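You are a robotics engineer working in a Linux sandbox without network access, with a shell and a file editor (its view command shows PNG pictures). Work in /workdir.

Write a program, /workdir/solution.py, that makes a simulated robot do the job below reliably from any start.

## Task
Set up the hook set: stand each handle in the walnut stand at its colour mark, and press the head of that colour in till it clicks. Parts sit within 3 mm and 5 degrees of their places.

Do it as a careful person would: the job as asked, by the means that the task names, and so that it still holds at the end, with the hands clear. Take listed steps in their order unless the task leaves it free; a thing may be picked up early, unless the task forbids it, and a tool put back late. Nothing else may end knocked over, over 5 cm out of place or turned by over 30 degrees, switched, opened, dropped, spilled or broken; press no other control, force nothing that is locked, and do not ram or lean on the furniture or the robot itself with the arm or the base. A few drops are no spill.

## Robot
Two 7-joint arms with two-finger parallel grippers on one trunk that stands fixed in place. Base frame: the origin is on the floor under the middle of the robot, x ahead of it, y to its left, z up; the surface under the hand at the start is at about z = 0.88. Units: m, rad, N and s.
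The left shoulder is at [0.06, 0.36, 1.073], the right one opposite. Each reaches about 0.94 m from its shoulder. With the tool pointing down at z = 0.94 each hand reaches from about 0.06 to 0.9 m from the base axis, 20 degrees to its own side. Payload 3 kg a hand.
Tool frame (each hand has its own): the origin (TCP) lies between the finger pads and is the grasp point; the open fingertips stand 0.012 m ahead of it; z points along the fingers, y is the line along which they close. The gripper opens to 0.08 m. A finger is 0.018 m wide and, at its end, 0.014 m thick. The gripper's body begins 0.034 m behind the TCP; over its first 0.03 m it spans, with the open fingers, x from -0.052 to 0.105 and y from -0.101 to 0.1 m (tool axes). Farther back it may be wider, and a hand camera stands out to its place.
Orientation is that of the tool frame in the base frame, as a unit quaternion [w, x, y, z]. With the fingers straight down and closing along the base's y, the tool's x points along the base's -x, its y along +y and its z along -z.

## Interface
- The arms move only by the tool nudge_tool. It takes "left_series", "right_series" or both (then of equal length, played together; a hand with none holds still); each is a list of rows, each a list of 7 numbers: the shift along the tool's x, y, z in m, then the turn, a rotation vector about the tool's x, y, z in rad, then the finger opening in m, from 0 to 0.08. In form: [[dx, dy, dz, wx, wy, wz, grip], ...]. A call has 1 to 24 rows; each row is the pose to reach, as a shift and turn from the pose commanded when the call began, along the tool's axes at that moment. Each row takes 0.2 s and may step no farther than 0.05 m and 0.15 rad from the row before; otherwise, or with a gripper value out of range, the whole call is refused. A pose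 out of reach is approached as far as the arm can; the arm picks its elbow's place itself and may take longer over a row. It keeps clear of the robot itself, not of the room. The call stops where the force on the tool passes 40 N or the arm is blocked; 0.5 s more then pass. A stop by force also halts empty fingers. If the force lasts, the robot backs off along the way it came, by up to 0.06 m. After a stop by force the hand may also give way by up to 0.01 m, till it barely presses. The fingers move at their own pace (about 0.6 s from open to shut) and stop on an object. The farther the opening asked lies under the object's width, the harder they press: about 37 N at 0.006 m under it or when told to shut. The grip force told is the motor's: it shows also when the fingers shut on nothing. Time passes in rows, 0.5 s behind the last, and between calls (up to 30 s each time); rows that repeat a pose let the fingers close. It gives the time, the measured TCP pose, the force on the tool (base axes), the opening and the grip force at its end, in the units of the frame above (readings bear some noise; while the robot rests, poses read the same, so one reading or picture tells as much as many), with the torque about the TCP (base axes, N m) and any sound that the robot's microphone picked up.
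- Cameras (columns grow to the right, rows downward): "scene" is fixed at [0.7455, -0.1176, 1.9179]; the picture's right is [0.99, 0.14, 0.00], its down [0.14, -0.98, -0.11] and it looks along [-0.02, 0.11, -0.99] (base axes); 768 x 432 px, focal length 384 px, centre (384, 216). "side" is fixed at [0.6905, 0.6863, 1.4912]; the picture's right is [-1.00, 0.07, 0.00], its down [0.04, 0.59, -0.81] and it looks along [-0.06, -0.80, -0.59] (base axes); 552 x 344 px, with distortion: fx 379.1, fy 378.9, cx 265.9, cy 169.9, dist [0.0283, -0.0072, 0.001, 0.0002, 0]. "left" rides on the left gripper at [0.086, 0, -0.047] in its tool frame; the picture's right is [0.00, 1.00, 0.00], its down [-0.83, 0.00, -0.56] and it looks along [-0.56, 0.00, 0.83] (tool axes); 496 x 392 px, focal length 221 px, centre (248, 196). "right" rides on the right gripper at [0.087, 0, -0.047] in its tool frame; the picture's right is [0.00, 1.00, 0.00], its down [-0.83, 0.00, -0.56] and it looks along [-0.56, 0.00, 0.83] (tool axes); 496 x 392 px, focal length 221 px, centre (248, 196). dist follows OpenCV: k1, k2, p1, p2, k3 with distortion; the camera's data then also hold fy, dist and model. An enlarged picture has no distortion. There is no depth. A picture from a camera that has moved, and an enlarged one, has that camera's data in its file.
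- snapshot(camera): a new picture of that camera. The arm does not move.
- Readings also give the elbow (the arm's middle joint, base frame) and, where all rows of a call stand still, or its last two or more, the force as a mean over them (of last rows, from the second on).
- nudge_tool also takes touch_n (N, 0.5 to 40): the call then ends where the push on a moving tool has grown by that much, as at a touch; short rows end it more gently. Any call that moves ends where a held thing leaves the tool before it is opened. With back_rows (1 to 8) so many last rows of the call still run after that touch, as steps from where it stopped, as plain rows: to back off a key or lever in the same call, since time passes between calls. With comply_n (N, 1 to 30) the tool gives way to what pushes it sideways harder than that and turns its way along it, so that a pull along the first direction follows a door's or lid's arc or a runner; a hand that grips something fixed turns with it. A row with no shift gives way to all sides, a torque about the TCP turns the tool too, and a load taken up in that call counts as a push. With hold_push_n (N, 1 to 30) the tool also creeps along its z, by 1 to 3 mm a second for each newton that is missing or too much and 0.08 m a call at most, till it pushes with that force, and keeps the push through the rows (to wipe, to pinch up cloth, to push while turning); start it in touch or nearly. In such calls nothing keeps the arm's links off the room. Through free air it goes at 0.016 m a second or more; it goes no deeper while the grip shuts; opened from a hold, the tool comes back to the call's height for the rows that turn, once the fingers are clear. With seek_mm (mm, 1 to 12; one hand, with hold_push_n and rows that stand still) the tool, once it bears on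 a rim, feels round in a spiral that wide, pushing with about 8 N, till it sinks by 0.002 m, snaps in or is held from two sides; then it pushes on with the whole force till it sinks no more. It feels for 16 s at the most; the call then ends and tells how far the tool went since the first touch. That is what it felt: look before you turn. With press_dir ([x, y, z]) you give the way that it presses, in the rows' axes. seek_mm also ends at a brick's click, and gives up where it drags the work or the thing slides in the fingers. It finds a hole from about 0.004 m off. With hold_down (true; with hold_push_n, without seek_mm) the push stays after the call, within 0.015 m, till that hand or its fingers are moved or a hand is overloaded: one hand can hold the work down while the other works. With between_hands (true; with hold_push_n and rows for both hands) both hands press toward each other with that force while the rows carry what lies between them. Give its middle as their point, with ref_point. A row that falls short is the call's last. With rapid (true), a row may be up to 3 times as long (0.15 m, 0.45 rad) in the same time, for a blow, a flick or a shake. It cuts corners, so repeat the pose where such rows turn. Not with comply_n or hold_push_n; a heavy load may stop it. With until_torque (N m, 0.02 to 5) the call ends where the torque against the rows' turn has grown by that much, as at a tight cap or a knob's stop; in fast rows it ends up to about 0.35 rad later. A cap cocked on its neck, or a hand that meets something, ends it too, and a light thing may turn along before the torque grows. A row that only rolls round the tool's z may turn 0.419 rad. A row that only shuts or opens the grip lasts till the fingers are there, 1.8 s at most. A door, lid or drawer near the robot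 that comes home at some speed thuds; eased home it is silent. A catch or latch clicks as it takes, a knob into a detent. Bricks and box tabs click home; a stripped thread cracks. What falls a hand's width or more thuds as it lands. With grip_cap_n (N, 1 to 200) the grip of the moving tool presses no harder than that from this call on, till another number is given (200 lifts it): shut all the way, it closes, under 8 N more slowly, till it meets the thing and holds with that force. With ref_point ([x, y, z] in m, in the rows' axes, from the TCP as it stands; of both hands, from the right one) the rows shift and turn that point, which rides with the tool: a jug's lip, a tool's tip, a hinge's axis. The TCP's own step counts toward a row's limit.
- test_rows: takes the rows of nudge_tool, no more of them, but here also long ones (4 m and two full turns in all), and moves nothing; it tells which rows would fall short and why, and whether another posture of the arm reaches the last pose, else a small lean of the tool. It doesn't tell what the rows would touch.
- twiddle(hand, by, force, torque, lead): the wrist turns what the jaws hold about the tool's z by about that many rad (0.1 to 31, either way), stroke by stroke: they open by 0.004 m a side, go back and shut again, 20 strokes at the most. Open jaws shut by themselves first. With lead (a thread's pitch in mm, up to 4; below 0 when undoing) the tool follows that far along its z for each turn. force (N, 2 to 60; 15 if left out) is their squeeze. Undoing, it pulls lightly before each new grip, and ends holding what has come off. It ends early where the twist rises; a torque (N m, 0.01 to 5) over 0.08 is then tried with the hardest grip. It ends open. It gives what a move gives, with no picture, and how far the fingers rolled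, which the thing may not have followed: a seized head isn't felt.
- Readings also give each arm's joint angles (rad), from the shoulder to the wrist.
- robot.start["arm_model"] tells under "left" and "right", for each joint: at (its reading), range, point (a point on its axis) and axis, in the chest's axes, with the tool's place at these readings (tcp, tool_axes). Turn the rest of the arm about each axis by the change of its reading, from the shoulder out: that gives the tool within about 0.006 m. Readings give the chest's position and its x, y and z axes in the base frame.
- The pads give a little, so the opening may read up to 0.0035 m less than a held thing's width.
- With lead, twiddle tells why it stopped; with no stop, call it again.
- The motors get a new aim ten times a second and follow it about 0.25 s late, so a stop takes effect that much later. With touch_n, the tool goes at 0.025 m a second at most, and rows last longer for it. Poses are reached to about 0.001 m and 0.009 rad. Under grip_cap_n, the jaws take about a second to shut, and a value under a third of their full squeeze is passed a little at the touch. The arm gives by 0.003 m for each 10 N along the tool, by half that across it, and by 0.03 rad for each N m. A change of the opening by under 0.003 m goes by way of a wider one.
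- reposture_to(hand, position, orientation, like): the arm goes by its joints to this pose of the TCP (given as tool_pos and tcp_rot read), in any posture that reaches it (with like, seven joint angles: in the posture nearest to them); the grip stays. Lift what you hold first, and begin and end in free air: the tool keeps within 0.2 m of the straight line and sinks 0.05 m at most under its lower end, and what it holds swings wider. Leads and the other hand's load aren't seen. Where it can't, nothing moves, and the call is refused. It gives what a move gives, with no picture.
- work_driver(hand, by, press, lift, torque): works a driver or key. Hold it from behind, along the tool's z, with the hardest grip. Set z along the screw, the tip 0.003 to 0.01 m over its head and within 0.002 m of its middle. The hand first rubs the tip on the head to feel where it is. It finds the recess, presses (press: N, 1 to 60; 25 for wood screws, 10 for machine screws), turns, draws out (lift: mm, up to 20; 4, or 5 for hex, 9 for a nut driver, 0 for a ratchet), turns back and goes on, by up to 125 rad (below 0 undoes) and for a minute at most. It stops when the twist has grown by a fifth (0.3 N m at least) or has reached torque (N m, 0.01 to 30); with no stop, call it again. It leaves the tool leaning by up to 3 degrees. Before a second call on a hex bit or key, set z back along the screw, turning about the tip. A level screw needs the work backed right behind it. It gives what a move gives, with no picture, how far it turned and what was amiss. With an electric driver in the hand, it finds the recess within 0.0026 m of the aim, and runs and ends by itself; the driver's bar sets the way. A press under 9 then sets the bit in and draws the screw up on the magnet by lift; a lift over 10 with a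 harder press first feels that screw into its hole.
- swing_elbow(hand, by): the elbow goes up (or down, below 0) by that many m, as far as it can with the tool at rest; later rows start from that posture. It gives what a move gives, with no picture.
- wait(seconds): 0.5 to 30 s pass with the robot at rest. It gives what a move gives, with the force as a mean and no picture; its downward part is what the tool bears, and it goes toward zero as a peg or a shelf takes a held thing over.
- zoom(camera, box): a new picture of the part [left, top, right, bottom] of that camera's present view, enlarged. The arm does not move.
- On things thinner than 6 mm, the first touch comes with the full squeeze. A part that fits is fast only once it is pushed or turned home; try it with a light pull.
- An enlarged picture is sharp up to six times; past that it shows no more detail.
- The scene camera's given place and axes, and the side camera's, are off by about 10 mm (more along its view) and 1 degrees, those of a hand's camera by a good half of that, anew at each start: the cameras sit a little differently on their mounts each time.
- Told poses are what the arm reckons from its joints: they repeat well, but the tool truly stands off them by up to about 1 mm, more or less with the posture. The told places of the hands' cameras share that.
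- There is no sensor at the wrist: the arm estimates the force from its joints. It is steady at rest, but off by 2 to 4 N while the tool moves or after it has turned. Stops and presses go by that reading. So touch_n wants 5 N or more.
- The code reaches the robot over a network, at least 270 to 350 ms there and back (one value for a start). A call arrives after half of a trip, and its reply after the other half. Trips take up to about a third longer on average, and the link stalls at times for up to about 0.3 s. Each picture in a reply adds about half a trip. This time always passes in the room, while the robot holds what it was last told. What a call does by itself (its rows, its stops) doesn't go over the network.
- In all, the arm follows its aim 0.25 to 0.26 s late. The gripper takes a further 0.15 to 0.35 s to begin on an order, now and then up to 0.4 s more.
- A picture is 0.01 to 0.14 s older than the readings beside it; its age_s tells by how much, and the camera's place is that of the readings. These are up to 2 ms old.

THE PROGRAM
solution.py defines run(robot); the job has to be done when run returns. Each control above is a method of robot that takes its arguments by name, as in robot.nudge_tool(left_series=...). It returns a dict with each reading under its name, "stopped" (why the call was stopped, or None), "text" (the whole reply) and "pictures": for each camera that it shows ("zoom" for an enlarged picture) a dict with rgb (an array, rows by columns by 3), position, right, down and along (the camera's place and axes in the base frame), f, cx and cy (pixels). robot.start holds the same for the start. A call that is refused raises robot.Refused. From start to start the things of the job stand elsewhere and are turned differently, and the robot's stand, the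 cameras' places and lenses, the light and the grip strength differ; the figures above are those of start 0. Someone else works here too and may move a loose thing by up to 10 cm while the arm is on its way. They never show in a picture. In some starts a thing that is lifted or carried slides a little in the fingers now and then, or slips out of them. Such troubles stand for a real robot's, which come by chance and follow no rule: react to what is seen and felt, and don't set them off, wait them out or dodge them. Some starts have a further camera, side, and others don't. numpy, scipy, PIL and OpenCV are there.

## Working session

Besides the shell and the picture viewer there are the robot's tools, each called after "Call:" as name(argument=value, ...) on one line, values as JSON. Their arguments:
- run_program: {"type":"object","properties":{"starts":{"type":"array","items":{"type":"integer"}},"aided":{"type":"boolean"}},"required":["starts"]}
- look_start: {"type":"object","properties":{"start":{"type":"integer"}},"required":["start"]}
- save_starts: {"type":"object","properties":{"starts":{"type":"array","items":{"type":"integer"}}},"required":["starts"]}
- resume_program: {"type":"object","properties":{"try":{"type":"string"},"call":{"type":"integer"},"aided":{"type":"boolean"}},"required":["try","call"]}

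Start 0 reads:
time: 0.0
left_tool_pos: [0.6114, 0.2178, 1.1985]
left_tcp_rot: [0.0, 0.0, 1.0, 0.0]
left_wrist_force: [0.0, 0.0, 0.0]
left_wrist_torque: [0.0, 0.0, 0.0]
left_finger_gap: 0.0801
left_gripper_force: 0.1
left_joint angles: [0.175, 0.021, 0.079, 1.714, -0.002, 1.405, 0.253]
left_elbow: [0.1461, 0.3382, 1.387]
right_tool_pos: [0.5851, -0.2903, 1.2033]
right_tcp_rot: [0.0, 0.0, 1.0, 0.0]
right_wrist_force: [0.0, 0.0, 0.0]
right_wrist_torque: [0.0, 0.0, 0.0]
right_finger_gap: 0.0801
right_gripper_force: 0.0
right_joint angles: [0.096, -0.105, 0.033, 1.85, 0.003, 1.396, 0.129]
right_elbow: [0.1089, -0.3531, 1.396]
chest position: [-0.0, -0.0001, 1.073]
chest axes: [[1.0, 0.0, 0.0], [0.0, 1.0, 0.0], [0.0, 0.0, 1.0]]
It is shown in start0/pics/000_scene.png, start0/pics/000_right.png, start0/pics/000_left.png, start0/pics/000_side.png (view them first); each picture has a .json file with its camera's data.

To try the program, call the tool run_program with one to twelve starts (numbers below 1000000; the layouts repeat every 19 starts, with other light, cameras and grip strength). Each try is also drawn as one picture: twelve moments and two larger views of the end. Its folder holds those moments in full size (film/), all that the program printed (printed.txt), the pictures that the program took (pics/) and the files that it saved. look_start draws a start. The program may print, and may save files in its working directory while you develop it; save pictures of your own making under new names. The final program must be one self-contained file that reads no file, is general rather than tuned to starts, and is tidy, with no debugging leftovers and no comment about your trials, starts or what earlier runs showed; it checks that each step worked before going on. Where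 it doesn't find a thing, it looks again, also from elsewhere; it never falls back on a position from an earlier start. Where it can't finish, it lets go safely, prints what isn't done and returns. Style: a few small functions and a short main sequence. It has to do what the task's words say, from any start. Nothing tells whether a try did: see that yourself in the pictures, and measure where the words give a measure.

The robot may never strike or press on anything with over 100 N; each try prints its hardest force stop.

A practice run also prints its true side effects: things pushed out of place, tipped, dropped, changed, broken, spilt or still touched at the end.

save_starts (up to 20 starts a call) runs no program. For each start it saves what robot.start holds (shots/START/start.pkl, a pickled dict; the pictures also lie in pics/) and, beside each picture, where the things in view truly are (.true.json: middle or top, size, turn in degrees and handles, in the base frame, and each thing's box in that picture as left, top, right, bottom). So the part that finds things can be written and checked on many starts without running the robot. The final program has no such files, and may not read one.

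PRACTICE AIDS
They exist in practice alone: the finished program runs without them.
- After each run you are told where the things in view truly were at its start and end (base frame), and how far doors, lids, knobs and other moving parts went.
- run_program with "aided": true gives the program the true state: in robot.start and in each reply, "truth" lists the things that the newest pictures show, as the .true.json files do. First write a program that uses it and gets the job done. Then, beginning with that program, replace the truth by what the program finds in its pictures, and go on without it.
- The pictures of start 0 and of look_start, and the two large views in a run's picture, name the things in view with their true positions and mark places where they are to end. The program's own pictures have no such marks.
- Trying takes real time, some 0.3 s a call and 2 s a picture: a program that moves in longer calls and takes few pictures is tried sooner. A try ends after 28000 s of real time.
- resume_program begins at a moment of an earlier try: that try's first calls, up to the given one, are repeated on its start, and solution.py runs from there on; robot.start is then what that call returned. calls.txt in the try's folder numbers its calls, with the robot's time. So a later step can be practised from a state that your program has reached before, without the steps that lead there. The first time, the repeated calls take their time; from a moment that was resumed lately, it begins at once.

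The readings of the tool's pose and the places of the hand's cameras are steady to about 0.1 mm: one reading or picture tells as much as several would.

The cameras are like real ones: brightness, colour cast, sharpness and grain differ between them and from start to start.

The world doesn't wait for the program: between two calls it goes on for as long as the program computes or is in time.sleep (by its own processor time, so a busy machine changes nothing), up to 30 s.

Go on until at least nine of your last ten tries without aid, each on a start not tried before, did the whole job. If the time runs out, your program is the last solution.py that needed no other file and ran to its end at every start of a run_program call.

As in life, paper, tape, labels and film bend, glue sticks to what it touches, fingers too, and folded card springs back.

```bash
cd /workdir && ls -laR . | head -50 && cat start0/pics/*.json; nproc; free -g; python3 --version
```

```text
.:
total 16
drwxr-xr-x  4 agent agent 4096 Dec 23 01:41 .
drwxr-xr-x 22 root  root  4096 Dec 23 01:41 ..
drwxr-xr-x  2 agent agent 4096 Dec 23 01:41 pics
drwxr-xr-x  3 agent agent 4096 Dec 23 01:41 start0

./pics:
total 8
drwxr-xr-x 2 agent agent 4096 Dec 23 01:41 .
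drwxr-xr-x 4 agent agent 4096 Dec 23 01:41 ..

./start0:
total 12
drwxr-xr-x 3 agent agent 4096 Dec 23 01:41 .
drwxr-xr-x 4 agent agent 4096 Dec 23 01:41 ..
drwxr-xr-x 2 agent agent 4096 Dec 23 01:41 pics

./start0/pics:
total 1240
drwxr-xr-x 2 agent agent   4096 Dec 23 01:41 .
drwxr-xr-x 3 agent agent   4096 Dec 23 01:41 ..
-rw-r--r-- 1 agent agent    196 Jan  1  1970 000_left.json
-rw-r--r-- 1 agent agent 269743 Jan  1  1970 000_left.png
-rw-r--r-- 1 agent agent    197 Jan  1  1970 000_right.json
-rw-r--r-- 1 agent agent 220558 Jan  1  1970 000_right.png
-rw-r--r-- 1 agent agent    197 Jan  1  1970 000_scene.json
-rw-r--r-- 1 agent agent 484133 Jan  1  1970 000_scene.png
-rw-r--r-- 1 agent agent    275 Jan  1  1970 000_side.json
-rw-r--r-- 1 agent agent 264899 Jan  1  1970 000_side.png
{"position": [0.5259, 0.2175, 1.2459], "right": [0.0002, 1.0, -0.0009], "down": [0.8273, 0.0004, 0.5617], "along": [0.5617, -0.0009, -0.8273], "f": 220.7, "cx": 248.0, "cy": 196.0, "age_s": 0.027}{"position": [0.4974, -0.2911, 1.2502], "right": [0.0003, 1.0, -0.0009], "down": [0.8276, 0.0003, 0.5614], "along": [0.5614, -0.0009, -0.8276], "f": 220.7, "cx": 248.0, "cy": 196.0, "age_s": 0.046}{"position": [0.7455, -0.1176, 1.9179], "right": [0.9898, 0.1425, 0.0], "down": [0.1417, -0.9838, -0.1096], "along": [-0.0156, 0.1084, -0.994], "f": 384.2, "cx": 384.0, "cy": 216.0, "age_s": 0.044}{"position": [0.6905, 0.6863, 1.4912], "right": [-0.9972, 0.0746, 0.0], "down": [0.0441, 0.5887, -0.8072], "along": [-0.0602, -0.8049, -0.5903], "f": 379.1, "cx": 265.9, "cy": 169.9, "fy": 378.9, "dist": [0.0283, -0.0072, 0.001, 0.0002, 0], "model": "radial", "age_s": 0.025}2
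               total        used        free      shared  buff/cache   available
Mem:               3           0           3           0           0           3
Swap:              0           0           0
Python 3.13.15
```

View /workdir/start0/pics/000_scene.png

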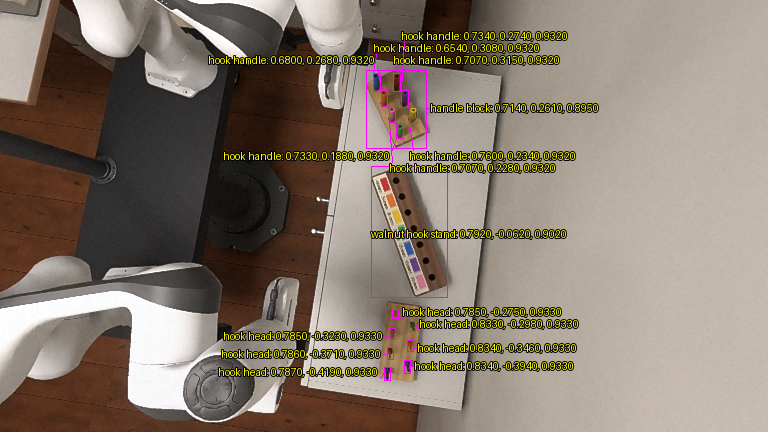

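View /workdir/start0/pics/000_right.png

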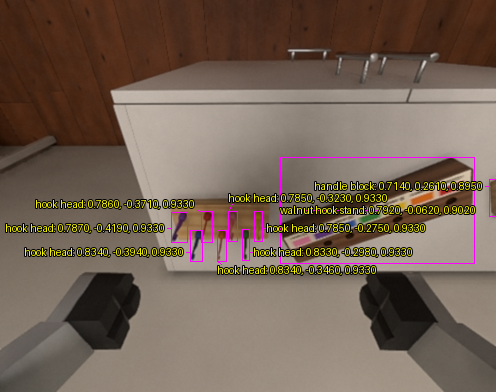

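View /workdir/start0/pics/000_left.png

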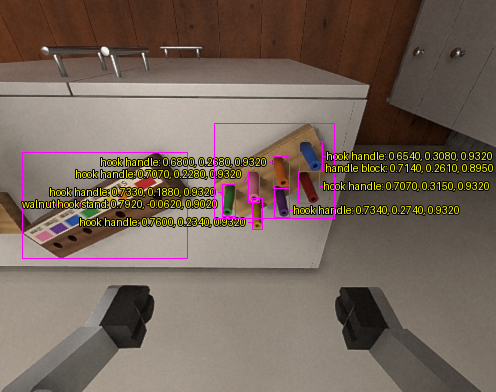

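View /workdir/start0/pics/000_side.png

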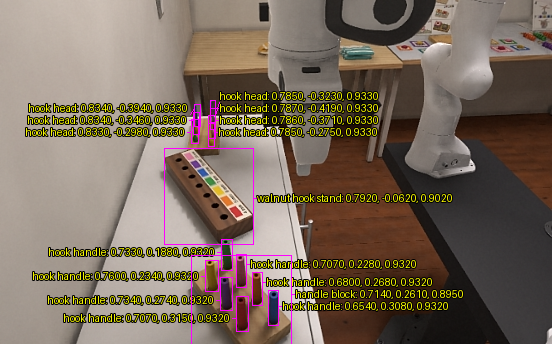

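Call:
save_starts(starts=[0,1,2,3,4,5,6,7,8,9,10,11,12,13,14,15,16,17,18])

```text
shots/0: start.pkl, pics/000_scene.true.json, pics/000_right.true.json, pics/000_left.true.json, pics/000_side.true.json
shots/1: start.pkl, pics/000_scene.true.json, pics/000_right.true.json, pics/000_left.true.json, pics/000_side.true.json
shots/2: start.pkl, pics/000_scene.true.json, pics/000_right.true.json, pics/000_left.true.json, pics/000_side.true.json
shots/3: start.pkl, pics/000_scene.true.json, pics/000_right.true.json, pics/000_left.true.json, pics/000_side.true.json
shots/4: start.pkl, pics/000_scene.true.json, pics/000_right.true.json, pics/000_left.true.json, pics/000_side.true.json
shots/5: start.pkl, pics/000_scene.true.json, pics/000_right.true.json, pics/000_left.true.json, pics/000_side.true.json
shots/6: start.pkl, pics/000_scene.true.json, pics/000_right.true.json, pics/000_left.true.json, pics/000_side.true.json
shots/7: start.pkl, pics/000_scene.true.json, pics/000_right.true.json, pics/000_left.true.json, pics/000_side.true.json
shots/8: start.pkl, pics/000_scene.true.json, pics/000_right.true.json, pics/000_left.true.json, pics/000_side.true.json
shots/9: start.pkl, pics/000_scene.true.json, pics/000_right.true.json, pics/000_left.true.json, pics/000_side.true.json
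shots/10: start.pkl, pics/000_scene.true.json, pics/000_right.true.json, pics/000_left.true.json, pics/000_side.true.json
shots/11: start.pkl, pics/000_scene.true.json, pics/000_right.true.json, pics/000_left.true.json, pics/000_side.true.json
shots/12: start.pkl, pics/000_scene.true.json, pics/000_right.true.json, pics/000_left.true.json, pics/000_side.true.json
shots/13: start.pkl, pics/000_scene.true.json, pics/000_right.true.json, pics/000_left.true.json, pics/000_side.true.json
shots/14: start.pkl, pics/000_scene.true.json, pics/000_right.true.json, pics/000_left.true.json, pics/000_side.true.json
shots/15: start.pkl, pics/000_scene.true.json, pics/000_right.true.json, pics/000_left.true.json, pics/000_side.true.json
shots/16: start.pkl, pics/000_scene.true.json, pics/000_right.true.json, pics/000_left.true.json, pics/000_side.true.json
shots/17: start.pkl, pics/000_scene.true.json, pics/000_right.true.json, pics/000_left.true.json, pics/000_side.true.json
shots/18: start.pkl, pics/000_scene.true.json, pics/000_right.true.json, pics/000_left.true.json, pics/000_side.true.json
```

```bash
cd /workdir && ls -R shots/0 shots/1 && cat shots/0/pics/000_scene.true.json && python3 -c "
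import pickle
s=pickle.load(open('shots/0/start.pkl','rb'))
for k,v in s.items():
    if k=='pictures':
        for c,p in v.items(): print(c,{a:(b if a!='rgb' else b.shape) for a,b in p.items()})
    else: print(k,repr(v))
"; pip list 2>/dev/null
```

```text
shots/0:
pics
start.pkl

shots/0/pics:
000_left.json
000_left.png
000_left.true.json
000_right.json
000_right.png
000_right.true.json
000_scene.json
000_scene.png
000_scene.true.json
000_side.json
000_side.png
000_side.true.json

shots/1:
pics
start.pkl

shots/1/pics:
000_left.json
000_left.png
000_left.true.json
000_right.json
000_right.png
000_right.true.json
000_scene.json
000_scene.png
000_scene.true.json
000_side.json
000_side.png
000_side.true.json
{"time_s": 0.0, "things": [{"name": "walnut hook stand", "centre": [0.792, -0.062, 0.902], "size": [0.33, 0.09, 0.044], "yaw": -62.0, "tilt": 0, "foot_top_z": [0.88, 0.924], "box": [371, 166, 447, 297]}, {"name": "hook handle", "centre": [0.707, 0.315, 0.932], "size": [0.017, 0.017, 0.092], "yaw": -57.0, "tilt": 0, "foot_top_z": [0.886, 0.978], "box": [393, 73, 400, 91]}, {"name": "hook handle", "centre": [0.68, 0.268, 0.932], "size": [0.017, 0.017, 0.092], "yaw": -57.0, "tilt": 0, "foot_top_z": [0.886, 0.978], "box": [381, 90, 387, 106]}, {"name": "hook handle", "centre": [0.76, 0.234, 0.932], "size": [0.017, 0.017, 0.092], "yaw": -57.0, "tilt": 0, "foot_top_z": [0.886, 0.978], "box": [409, 107, 417, 123]}, {"name": "hook handle", "centre": [0.733, 0.188, 0.932], "size": [0.017, 0.017, 0.092], "yaw": -57.0, "tilt": 0, "foot_top_z": [0.886, 0.978], "box": [396, 123, 403, 138]}, {"name": "hook handle", "centre": [0.654, 0.308, 0.932], "size": [0.017, 0.017, 0.092], "yaw": -57.0, "tilt": 0, "foot_top_z": [0.886, 0.978], "box": [373, 73, 380, 91]}, {"name": "hook handle",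 "centre": [0.734, 0.274, 0.932], "size": [0.017, 0.017, 0.092], "yaw": -57.0, "tilt": 0, "foot_top_z": [0.886, 0.978], "box": [401, 90, 408, 107]}, {"name": "hook handle", "centre": [0.707, 0.228, 0.932], "size": [0.017, 0.017, 0.092], "yaw": -57.0, "tilt": 0, "foot_top_z": [0.886, 0.978], "box": [389, 107, 395, 122]}, {"name": "hook head", "centre": [0.786, -0.371, 0.933], "size": [0.015, 0.015, 0.085], "yaw": -89.0, "tilt": 0, "foot_top_z": [0.891, 0.976], "box": [387, 347, 393, 359]}, {"name": "hook head", "centre": [0.834, -0.346, 0.933], "size": [0.015, 0.015, 0.085], "yaw": -89.0, "tilt": 0, "foot_top_z": [0.891, 0.976], "box": [407, 340, 413, 351]}, {"name": "hook head", "centre": [0.785, -0.275, 0.933], "size": [0.015, 0.015, 0.085], "yaw": -89.0, "tilt": 0, "foot_top_z": [0.891, 0.976], "box": [392, 309, 398, 318]}, {"name": "hook head", "centre": [0.833, -0.298, 0.933], "size": [0.015, 0.015, 0.085], "yaw": -89.0, "tilt": 0, "foot_top_z": [0.891, 0.976], "box": [409, 321, 415, 331]}, {"name": "hook head", "centre": [0.834, -0.394, 0.933], "size": [0.015, 0.015, 0.085], "yaw": -89.0, "tilt": 0, "foot_top_z": [0.891, 0.976], "box": [404, 360, 410, 373]}, {"name": "hook head", "centre": [0.787, -0.419, 0.933], "size": [0.015, 0.015, 0.085], "yaw": -89.0, "tilt": 0, "foot_top_z": [0.891, 0.976], "box": [384, 367, 390, 380]}, {"name": "hook head", "centre": [0.785, -0.323, 0.933], "size": [0.015, 0.015, 0.085], "yaw": -89.0, "tilt": 0, "foot_top_z": [0.891, 0.976], "box": [389, 328, 395, 339]}, {"name": "handle block", "centre": [0.714, 0.261, 0.895], "size": [0.19, 0.09, 0.03], "yaw": -57.0, "tilt": 0, "foot_top_z": [0.88, 0.91], "box": [366, 70, 426, 148]}]}stopped None
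text 'time: 0.0\nleft_tool_pos: [0.6114, 0.2178, 1.1985]\nleft_tcp_rot: [0.0, 0.0, 1.0, 0.0]\nleft_wrist_force: [0.0, 0.0, 0.0]\nleft_wrist_torque: [0.0, 0.0, 0.0]\nleft_finger_gap: 0.0801\nleft_gripper_force: 0.1\nleft_joint angles: [0.175, 0.021, 0.079, 1.714, -0.002, 1.405, 0.253]\nleft_elbow: [0.1461, 0.3382, 1.387]\nright_tool_pos: [0.5851, -0.2903, 1.2033]\nright_tcp_rot: [0.0, 0.0, 1.0, 0.0]\nright_wrist_force: [0.0, 0.0, 0.0]\nright_wrist_torque: [0.0, 0.0, 0.0]\nright_finger_gap: 0.0801\nright_gripper_force: 0.0\nright_joint angles: [0.096, -0.105, 0.033, 1.85, 0.003, 1.396, 0.129]\nright_elbow: [0.1089, -0.3531, 1.396]\nchest position: [-0.0, -0.0001, 1.073]\nchest axes: [[1.0, 0.0, 0.0], [0.0, 1.0, 0.0], [0.0, 0.0, 1.0]]'
time 0.0
left_tool_pos [0.6114, 0.2178, 1.1985]
left_tcp_rot [0.0, 0.0, 1.0, 0.0]
left_wrist_force [0.0, 0.0, 0.0]
left_wrist_torque [0.0, 0.0, 0.0]
left_finger_gap 0.0801
left_gripper_force 0.1
left_joint angles [0.175, 0.021, 0.079, 1.714, -0.002, 1.405, 0.253]
left_elbow [0.1461, 0.3382, 1.387]
right_tool_pos [0.5851, -0.2903, 1.2033]
right_tcp_rot [0.0, 0.0, 1.0, 0.0]
right_wrist_force [0.0, 0.0, 0.0]
right_wrist_torque [0.0, 0.0, 0.0]
right_finger_gap 0.0801
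right_gripper_force 0.0
right_joint angles [0.096, -0.105, 0.033, 1.85, 0.003, 1.396, 0.129]
right_elbow [0.1089, -0.3531, 1.396]
chest position [-0.0, -0.0001, 1.073]
chest axes [[1.0, 0.0, 0.0], [0.0, 1.0, 0.0], [0.0, 0.0, 1.0]]
scene {'position': array([ 0.7455, -0.1176,  1.9179]), 'right': array([0.9898, 0.1425, 0.    ]), 'down': array([ 0.1417, -0.9838, -0.1096]), 'along': array([-0.0156,  0.1084, -0.994 ]), 'f': 384.2, 'cx': 384.0, 'cy': 216.0, 'age_s': 0.044, 'rgb': (432, 768, 3)}
right {'position': array([ 0.4974, -0.2911,  1.2502]), 'right': array([ 3.e-04,  1.e+00, -9.e-04]), 'down': array([8.276e-01, 3.000e-04, 5.614e-01]), 'along': array([ 0.5614, -0.0009, -0.8276]), 'f': 220.7, 'cx': 248.0, 'cy': 196.0, 'age_s': 0.046, 'rgb': (392, 496, 3)}
left {'position': array([0.5259, 0.2175, 1.2459]), 'right': array([ 2.e-04,  1.e+00, -9.e-04]), 'down': array([8.273e-01, 4.000e-04, 5.617e-01]), 'along': array([ 0.5617, -0.0009, -0.8273]), 'f': 220.7, 'cx': 248.0, 'cy': 196.0, 'age_s': 0.027, 'rgb': (392, 496, 3)}
side {'position': array([0.6905, 0.6863, 1.4912]), 'right': array([-0.9972,  0.0746,  0.    ]), 'down': array([ 0.0441,  0.5887, -0.8072]), 'along': array([-0.0602, -0.8049, -0.5903]), 'f': 379.1, 'cx': 265.9, 'cy': 169.9, 'fy': 378.9, 'dist': array([ 0.0283, -0.0072,  0.001 ,  0.0002,  0.    ]), 'model': 'radial', 'age_s': 0.025, 'rgb': (344, 552, 3)}
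arm_model {'left': {'at': [0.17401, 0.02112, 0.07924, 1.71479, -0.00157, 1.40551, 0.25325], 'range': [[-2.86234, 2.86234], [-1.72788, 1.72788], [-2.86234, 2.86234], [0.10472, 3.03687], [-2.86234, 2.86234], [-0.57596, 3.12414], [-3.64774, 2.07694]], 'point': [[0.06, 0.36, 0.0], [0.06, 0.36, 0.0], [0.0666, 0.3588, 0.3159], [0.1464, 0.3382, 0.3142], [0.5262, 0.2399, 0.3325], [0.5262, 0.2399, 0.3325], [0.6115, 0.2178, 0.2255]], 'axis': [[0.0, 0.0, -1.0], [0.1731, 0.9849, 0.0], [-0.0208, 0.0036, -0.9998], [0.2505, 0.9681, -0.0017], [-0.9549, 0.2474, 0.1642], [0.2508, 0.968, -0.0001], [-0.0003, 0.0002, 1.0]], 'slides': [False, False, False, False, False, False, False], 'tcp': [0.6115, 0.2178, 0.1255], 'tool_axes': [[-1.0, 0.0002, -0.0003], [0.0002, 1.0, -0.0002], [0.0003, -0.0002, -1.0]]}, 'right': {'at': [0.09617, -0.10455, 0.03368, 1.85022, 0.00349, 1.39574, 0.12933], 'range': [[-2.86234, 2.86234], [-1.72788, 1.72788], [-2.86234, 2.86234], [0.10472, 3.03687], [-2.86234, 2.86234], [-0.57596, 3.12414], [-3.64774, 2.07694]], 'point': [[0.06, -0.36, 0.0], [0.06, -0.36, 0.0], [0.0272, -0.3632, 0.3143], [0.1085, -0.3525, 0.3229], [0.4977, -0.3017, 0.3373], [0.4977, -0.3017, 0.3373], [0.585, -0.2904, 0.2303]], 'axis': [[0.0, 0.0, 1.0], [-0.096, 0.9954, 0.0], [-0.1039, -0.01, 0.9945], [-0.1293, 0.9916, -0.0035], [0.9766, 0.1267, -0.174], [-0.1287, 0.9917, 0.0], [0.0001, 0.0, -1.0]], 'slides': [False, False, False, False, False, False, False], 'tcp': [0.585, -0.2904, 0.1303], 'tool_axes': [[-1.0, 0.0003, -0.0001], [0.0003, 1.0, 0.0], [0.0001, 0.0, -1.0]]}}
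```

```bash
cd /workdir && python3 -c "
import pickle,json,glob,numpy as np,cv2,scipy
print(cv2.__version__,np.__version__,scipy.__version__)
for i in range(19):
    s=pickle.load(open(f'shots/{i}/start.pkl','rb'))
    T={}
    for f in glob.glob(f'shots/{i}/pics/*.true.json'):
        for t in json.load(open(f))['things']:
            T[(t['name'],tuple(t['centre']))]=t
    print(i,s['left_tool_pos'],s['right_tool_pos'],s['chest position'],s['left_tcp_rot'],{c:(p['rgb'].shape[:2],p['f']) for c,p in s['pictures'].items()}, s['pictures']['scene']['position'])
    seen=set()
    for k,t in T.items():
        if t['name'] in seen: continue
        seen.add(t['name'])
        same=[x for x in T.values() if x['name']==t['name']]
        print('    ',t['name'],len(same),np.mean([x['centre'] for x in same],0).round(3),t['size'],t['yaw'],t['foot_top_z'])
ims=[cv2.imread(f'shots/{i}/pics/000_scene.png') for i in range(19)]
for k in range(0,19,6):
    r=[cv2.resize(x,(768,432)) for x in ims[k:k+6]]
    while len(r)<6: r.append(r[0]*0)
    cv2.imwrite(f'/tmp/m{k//6}.png',np.vstack([np.hstack(r[j:j+2]) for j in (0,2,4)]))
"
```

```text
4.12.0 2.3.5 1.16.1
0 [0.6114, 0.2178, 1.1985] [0.5851, -0.2903, 1.2033] [-0.0, -0.0001, 1.073] [0.0, 0.0, 1.0, 0.0] {'scene': ((432, 768), 384.2), 'right': ((392, 496), 220.7), 'left': ((392, 496), 220.7), 'side': ((344, 552), 379.1)} [ 0.7455 -0.1176  1.9179]
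     walnut hook stand 1 [ 0.792 -0.062  0.902] [0.33, 0.09, 0.044] -62.0 [0.88, 0.924]
     hook handle 7 [0.711 0.259 0.932] [0.017, 0.017, 0.092] -57.0 [0.886, 0.978]
     hook head 7 [ 0.806 -0.347  0.933] [0.015, 0.015, 0.085] -89.0 [0.891, 0.976]
     handle block 1 [0.714 0.261 0.895] [0.19, 0.09, 0.03] -57.0 [0.88, 0.91]
1 [0.4939, 0.1624, 1.1645] [0.5227, -0.3237, 1.1767] [-0.0001, 0.0001, 1.073] [-0.001, -0.001, 1.0, -0.001] {'scene': ((432, 768), 484.3), 'right': ((392, 496), 220.7), 'left': ((392, 496), 220.7), 'side': ((344, 552), 372.1)} [0.8357 0.1502 1.8789]
     walnut hook stand 1 [ 0.86  -0.056  0.902] [0.33, 0.09, 0.044] 0.0 [0.88, 0.924]
     hook handle 7 [0.757 0.23  0.932] [0.017, 0.017, 0.092] -123.0 [0.886, 0.978]
     hook head 7 [ 0.812 -0.294  0.933] [0.015, 0.015, 0.085] -90.0 [0.891, 0.976]
     handle block 1 [0.76  0.228 0.895] [0.19, 0.09, 0.03] -123.0 [0.88, 0.91]
2 [0.6533, 0.2367, 1.1926] [0.527, -0.2815, 1.2258] [0.0, 0.0, 1.0732] [0.0, 0.0, 1.0, 0.0] {'scene': ((432, 768), 429.2), 'right': ((392, 496), 220.7), 'left': ((392, 496), 220.7), 'side': ((344, 552), 341.7)} [0.8512 0.3123 1.838 ]
     walnut hook stand 1 [ 0.796 -0.024  0.902] [0.33, 0.09, 0.044] 166.0 [0.88, 0.924]
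     hook handle 7 [0.714 0.306 0.932] [0.017, 0.017, 0.092] -58.0 [0.886, 0.978]
     hook head 7 [ 0.739 -0.252  0.933] [0.015, 0.015, 0.085] -70.0 [0.891, 0.976]
     handle block 1 [0.717 0.307 0.895] [0.19, 0.09, 0.03] -58.0 [0.88, 0.91]
3 [0.4885, 0.2297, 1.2346] [0.6129, -0.1621, 1.1497] [-0.0003, 0.0, 1.0731] [0.0, -0.001, 1.0, 0.0] {'scene': ((432, 768), 466.3), 'right': ((392, 496), 220.7), 'left': ((392, 496), 220.7), 'side': ((344, 552), 472.4)} [0.6051 0.31   1.886 ]
     walnut hook stand 1 [0.841 0.059 0.902] [0.33, 0.09, 0.044] -77.0 [0.88, 0.924]
     hook handle 7 [0.798 0.368 0.932] [0.017, 0.017, 0.092] -98.0 [0.886, 0.978]
     hook head 7 [ 0.718 -0.255  0.933] [0.015, 0.015, 0.085] -77.0 [0.891, 0.976]
     head block 1 [ 0.721 -0.254  0.892] [0.19, 0.09, 0.024] -77.0 [0.88, 0.904]
4 [0.3468, 0.6668, 1.1394] [0.6612, -0.1942, 1.1995] [0.0001, -0.0, 1.073] [0.0, 0.0, 1.0, 0.0] {'scene': ((432, 768), 541.3), 'right': ((392, 496), 220.7), 'left': ((392, 496), 220.7), 'side': ((344, 552), 472.4)} [0.5843 0.3228 2.0873]
     walnut hook stand 1 [0.817 0.051 0.902] [0.33, 0.09, 0.044] 47.0 [0.88, 0.924]
     hook handle 7 [0.754 0.388 0.932] [0.017, 0.017, 0.092] -89.0 [0.886, 0.978]
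     hook head 7 [ 0.733 -0.247  0.933] [0.015, 0.015, 0.085] -58.0 [0.891, 0.976]
     head block 1 [ 0.736 -0.245  0.892] [0.19, 0.09, 0.024] -58.0 [0.88, 0.904]
5 [0.5375, 0.3074, 1.1362] [0.5193, -0.2221, 1.1576] [-0.0001, -0.0, 1.073] [-0.001, 0.0, 1.0, 0.0] {'scene': ((432, 768), 593.5), 'right': ((392, 496), 220.7), 'left': ((392, 496), 220.7), 'side': ((344, 552), 472.4)} [0.5045 0.0534 1.8807]
     walnut hook stand 1 [0.8   0.05  0.902] [0.33, 0.09, 0.044] 141.0 [0.88, 0.924]
     hook handle 7 [0.804 0.35  0.932] [0.017, 0.017, 0.092] -120.0 [0.886, 0.978]
     hook head 7 [ 0.717 -0.22   0.933] [0.015, 0.015, 0.085] -66.0 [0.891, 0.976]
     head block 1 [ 0.72  -0.219  0.892] [0.19, 0.09, 0.024] -66.0 [0.88, 0.904]
6 [0.4949, 0.202, 1.2168] [0.5846, -0.2336, 1.1622] [-0.0001, -0.0003, 1.0728] [0.0, 0.0, 1.0, 0.0] {'scene': ((432, 768), 434.3), 'right': ((392, 496), 220.7), 'left': ((392, 496), 220.7), 'side': ((344, 552), 375.2)} [0.7534 0.2331 1.8426]
     walnut hook stand 1 [0.904 0.017 0.902] [0.33, 0.09, 0.044] 100.0 [0.88, 0.924]
     hook handle 7 [0.735 0.198 0.932] [0.017, 0.017, 0.092] -95.0 [0.886, 0.978]
     hook head 7 [ 0.701 -0.338  0.933] [0.015, 0.015, 0.085] -105.0 [0.891, 0.976]
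     head block 1 [ 0.705 -0.339  0.892] [0.19, 0.09, 0.024] -105.0 [0.88, 0.904]
7 [0.6312, 0.2567, 1.2119] [0.5654, -0.2509, 1.2199] [0.0001, -0.0, 1.073] [0.0, 0.0, 1.0, 0.0] {'scene': ((432, 768), 593.5), 'right': ((392, 496), 220.7), 'left': ((392, 496), 220.7), 'side': ((344, 552), 356.2)} [0.633  0.036  1.9089]
     walnut hook stand 1 [0.839 0.064 0.902] [0.33, 0.09, 0.044] 82.0 [0.88, 0.924]
     hook handle 7 [0.77  0.359 0.932] [0.017, 0.017, 0.092] -110.0 [0.886, 0.978]
     hook head 7 [ 0.714 -0.227  0.933] [0.015, 0.015, 0.085] -53.0 [0.891, 0.976]
     head block 1 [ 0.717 -0.225  0.892] [0.19, 0.09, 0.024] -53.0 [0.88, 0.904]
8 [0.5531, 0.2306, 1.1622] [0.6543, -0.1913, 1.2323] [0.0, 0.0, 1.0731] [0.0, 0.0, 1.0, 0.0] {'scene': ((432, 768), 404.7), 'right': ((392, 496), 220.7), 'left': ((392, 496), 220.7), 'side': ((344, 552), 472.4)} [ 0.7802 -0.2041  1.8778]
     walnut hook stand 1 [0.785 0.083 0.902] [0.33, 0.09, 0.044] 172.0 [0.88, 0.924]
     hook handle 7 [0.707 0.315 0.932] [0.017, 0.017, 0.092] -92.0 [0.886, 0.978]
     hook head 7 [ 0.797 -0.271  0.933] [0.015, 0.015, 0.085] -80.0 [0.891, 0.976]
     handle block 1 [0.71  0.315 0.895] [0.19, 0.09, 0.03] -92.0 [0.88, 0.91]
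9 [0.4701, 0.2136, 1.2341] [0.5932, -0.2462, 1.1681] [0.0001, -0.0, 1.073] [0.0, 0.0, 1.0, 0.0] {'scene': ((432, 768), 431.9), 'right': ((392, 496), 220.7), 'left': ((392, 496), 220.7), 'side': ((344, 552), 369.7)} [0.8385 0.0091 1.919 ]
     walnut hook stand 1 [0.813 0.093 0.902] [0.33, 0.09, 0.044] -53.0 [0.88, 0.924]
     hook handle 7 [0.797 0.394 0.932] [0.017, 0.017, 0.092] -110.0 [0.886, 0.978]
     hook head 7 [ 0.791 -0.231  0.933] [0.015, 0.015, 0.085] -97.0 [0.891, 0.976]
     head block 1 [ 0.794 -0.231  0.892] [0.19, 0.09, 0.024] -97.0 [0.88, 0.904]
10 [0.6149, 0.2505, 1.1802] [0.5506, -0.2906, 1.217] [-0.0, 0.0001, 1.0734] [0.0, 0.0, 1.0, 0.0] {'scene': ((432, 768), 401.8), 'right': ((392, 496), 220.7), 'left': ((392, 496), 220.7), 'side': ((344, 552), 363.6)} [0.7717 0.203  1.8833]
     walnut hook stand 1 [ 0.879 -0.025  0.902] [0.33, 0.09, 0.044] -91.0 [0.88, 0.924]
     hook handle 7 [0.692 0.317 0.932] [0.017, 0.017, 0.092] -109.0 [0.886, 0.978]
     hook head 7 [ 0.73  -0.271  0.933] [0.015, 0.015, 0.085] -101.0 [0.891, 0.976]
     handle block 1 [0.695 0.316 0.895] [0.19, 0.09, 0.03] -109.0 [0.88, 0.91]
11 [0.5898, 0.2685, 1.1526] [0.5511, -0.2202, 1.1855] [-0.0001, 0.0001, 1.0731] [0.0, 0.0, 1.0, 0.0] {'scene': ((432, 768), 459.5), 'right': ((392, 496), 220.7), 'left': ((392, 496), 220.7), 'side': ((344, 552), 472.4)} [0.72   0.2181 1.8443]
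     walnut hook stand 1 [0.778 0.052 0.902] [0.33, 0.09, 0.044] -164.0 [0.88, 0.924]
     hook handle 7 [0.798 0.269 0.932] [0.017, 0.017, 0.092] -114.0 [0.886, 0.978]
     hook head 7 [ 0.807 -0.181  0.933] [0.015, 0.015, 0.085] -126.0 [0.891, 0.976]
     handle block 1 [0.801 0.268 0.895] [0.19, 0.09, 0.03] -114.0 [0.88, 0.91]
12 [0.5661, 0.2755, 1.175] [0.6348, -0.2376, 1.2196] [-0.0001, 0.0001, 1.0729] [0.0, 0.0, 1.0, 0.0] {'scene': ((432, 768), 593.5), 'right': ((392, 496), 220.7), 'left': ((392, 496), 220.7), 'side': ((344, 552), 352.4)} [0.8703 0.0254 1.887 ]
     walnut hook stand 1 [0.778 0.03  0.902] [0.33, 0.09, 0.044] 9.0 [0.88, 0.924]
     hook handle 7 [0.726 0.356 0.932] [0.017, 0.017, 0.092] -90.0 [0.886, 0.978]
     hook head 7 [ 0.679 -0.186  0.933] [0.015, 0.015, 0.085] -94.0 [0.891, 0.976]
     handle block 1 [0.729 0.356 0.895] [0.19, 0.09, 0.03] -90.0 [0.88, 0.91]
13 [0.6149, 0.3094, 1.2193] [0.5775, -0.1227, 1.2121] [0.0, -0.0001, 1.0731] [0.0, 0.0, 1.0, 0.0] {'scene': ((432, 768), 414.0), 'right': ((392, 496), 220.7), 'left': ((392, 496), 220.7), 'side': ((344, 552), 352.2)} [ 0.6512 -0.2367  1.829 ]
     walnut hook stand 1 [0.803 0.081 0.902] [0.33, 0.09, 0.044] 48.0 [0.88, 0.924]
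     hook handle 7 [0.793 0.366 0.932] [0.017, 0.017, 0.092] -116.0 [0.886, 0.978]
     hook head 7 [ 0.725 -0.192  0.933] [0.015, 0.015, 0.085] -55.0 [0.891, 0.976]
     head block 1 [ 0.728 -0.19   0.892] [0.19, 0.09, 0.024] -55.0 [0.88, 0.904]
14 [0.5342, 0.237, 1.134] [0.4544, -0.2771, 1.182] [-0.0001, 0.0, 1.0729] [0.0, 0.0, 1.0, 0.0] {'scene': ((432, 768), 414.2), 'right': ((392, 496), 220.7), 'left': ((392, 496), 220.7), 'side': ((344, 552), 371.9)} [0.7188 0.1736 1.8672]
     walnut hook stand 1 [ 0.76  -0.024  0.902] [0.33, 0.09, 0.044] -40.0 [0.88, 0.924]
     hook handle 7 [0.771 0.239 0.932] [0.017, 0.017, 0.092] -100.0 [0.886, 0.978]
     hook head 7 [ 0.799 -0.326  0.933] [0.015, 0.015, 0.085] -107.0 [0.891, 0.976]
     handle block 1 [0.775 0.238 0.895] [0.19, 0.09, 0.03] -100.0 [0.88, 0.91]
15 [0.6574, 0.2088, 1.1765] [0.5688, -0.2898, 1.2084] [-0.0001, 0.0, 1.0732] [0.0, 0.0, 1.0, 0.0] {'scene': ((432, 768), 480.5), 'right': ((392, 496), 220.7), 'left': ((392, 496), 220.7), 'side': ((344, 552), 397.5)} [0.7476 0.0151 1.8454]
     walnut hook stand 1 [ 0.788 -0.055  0.902] [0.33, 0.09, 0.044] -171.0 [0.88, 0.924]
     hook handle 7 [0.784 0.169 0.932] [0.017, 0.017, 0.092] -112.0 [0.886, 0.978]
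     hook head 7 [ 0.712 -0.281  0.933] [0.015, 0.015, 0.085] -85.0 [0.891, 0.976]
     handle block 1 [0.787 0.168 0.895] [0.19, 0.09, 0.03] -112.0 [0.88, 0.91]
16 [0.5585, 0.1775, 1.2063] [0.6277, -0.2903, 1.1435] [0.0, -0.0001, 1.073] [0.0, 0.0, 1.0, 0.0] {'scene': ((432, 768), 415.4), 'right': ((392, 496), 220.7), 'left': ((392, 496), 220.7), 'side': ((344, 552), 371.1)} [0.5895 0.2729 1.8461]
     walnut hook stand 1 [0.872 0.03  0.902] [0.33, 0.09, 0.044] -85.0 [0.88, 0.924]
     hook handle 7 [0.727 0.308 0.932] [0.017, 0.017, 0.092] -105.0 [0.886, 0.978]
     hook head 7 [ 0.758 -0.257  0.933] [0.015, 0.015, 0.085] -113.0 [0.891, 0.976]
     head block 1 [ 0.761 -0.258  0.892] [0.19, 0.09, 0.024] -113.0 [0.88, 0.904]
17 [0.5358, 0.2764, 1.1405] [0.5952, -0.2362, 1.2203] [-0.0, -0.0, 1.0729] [-0.001, 0.001, 1.0, 0.0] {'scene': ((432, 768), 420.3), 'right': ((392, 496), 220.7), 'left': ((392, 496), 220.7), 'side': ((344, 552), 472.4)} [ 0.644  -0.1738  1.8487]
     walnut hook stand 1 [0.798 0.042 0.902] [0.33, 0.09, 0.044] -148.0 [0.88, 0.924]
     hook handle 7 [0.809 0.285 0.932] [0.017, 0.017, 0.092] -85.0 [0.886, 0.978]
     hook head 7 [ 0.749 -0.242  0.933] [0.015, 0.015, 0.085] -58.0 [0.891, 0.976]
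     head block 1 [ 0.752 -0.24   0.892] [0.19, 0.09, 0.024] -58.0 [0.88, 0.904]
18 [0.4639, 0.2248, 1.1731] [0.6429, -0.269, 1.1762] [-0.0001, 0.0001, 1.0732] [0.0, -0.001, 1.0, 0.0] {'scene': ((432, 768), 593.5), 'right': ((392, 496), 220.7), 'left': ((392, 496), 220.7), 'side': ((344, 552), 352.6)} [0.7851 0.0322 1.909 ]
     walnut hook stand 1 [0.797 0.029 0.902] [0.33, 0.09, 0.044] 118.0 [0.88, 0.924]
     hook handle 7 [0.751 0.342 0.932] [0.017, 0.017, 0.092] -109.0 [0.886, 0.978]
     hook head 7 [ 0.717 -0.269  0.933] [0.015, 0.015, 0.085] -115.0 [0.891, 0.976]
     head block 1 [ 0.721 -0.271  0.892] [0.19, 0.09, 0.024] -115.0 [0.88, 0.904]
```

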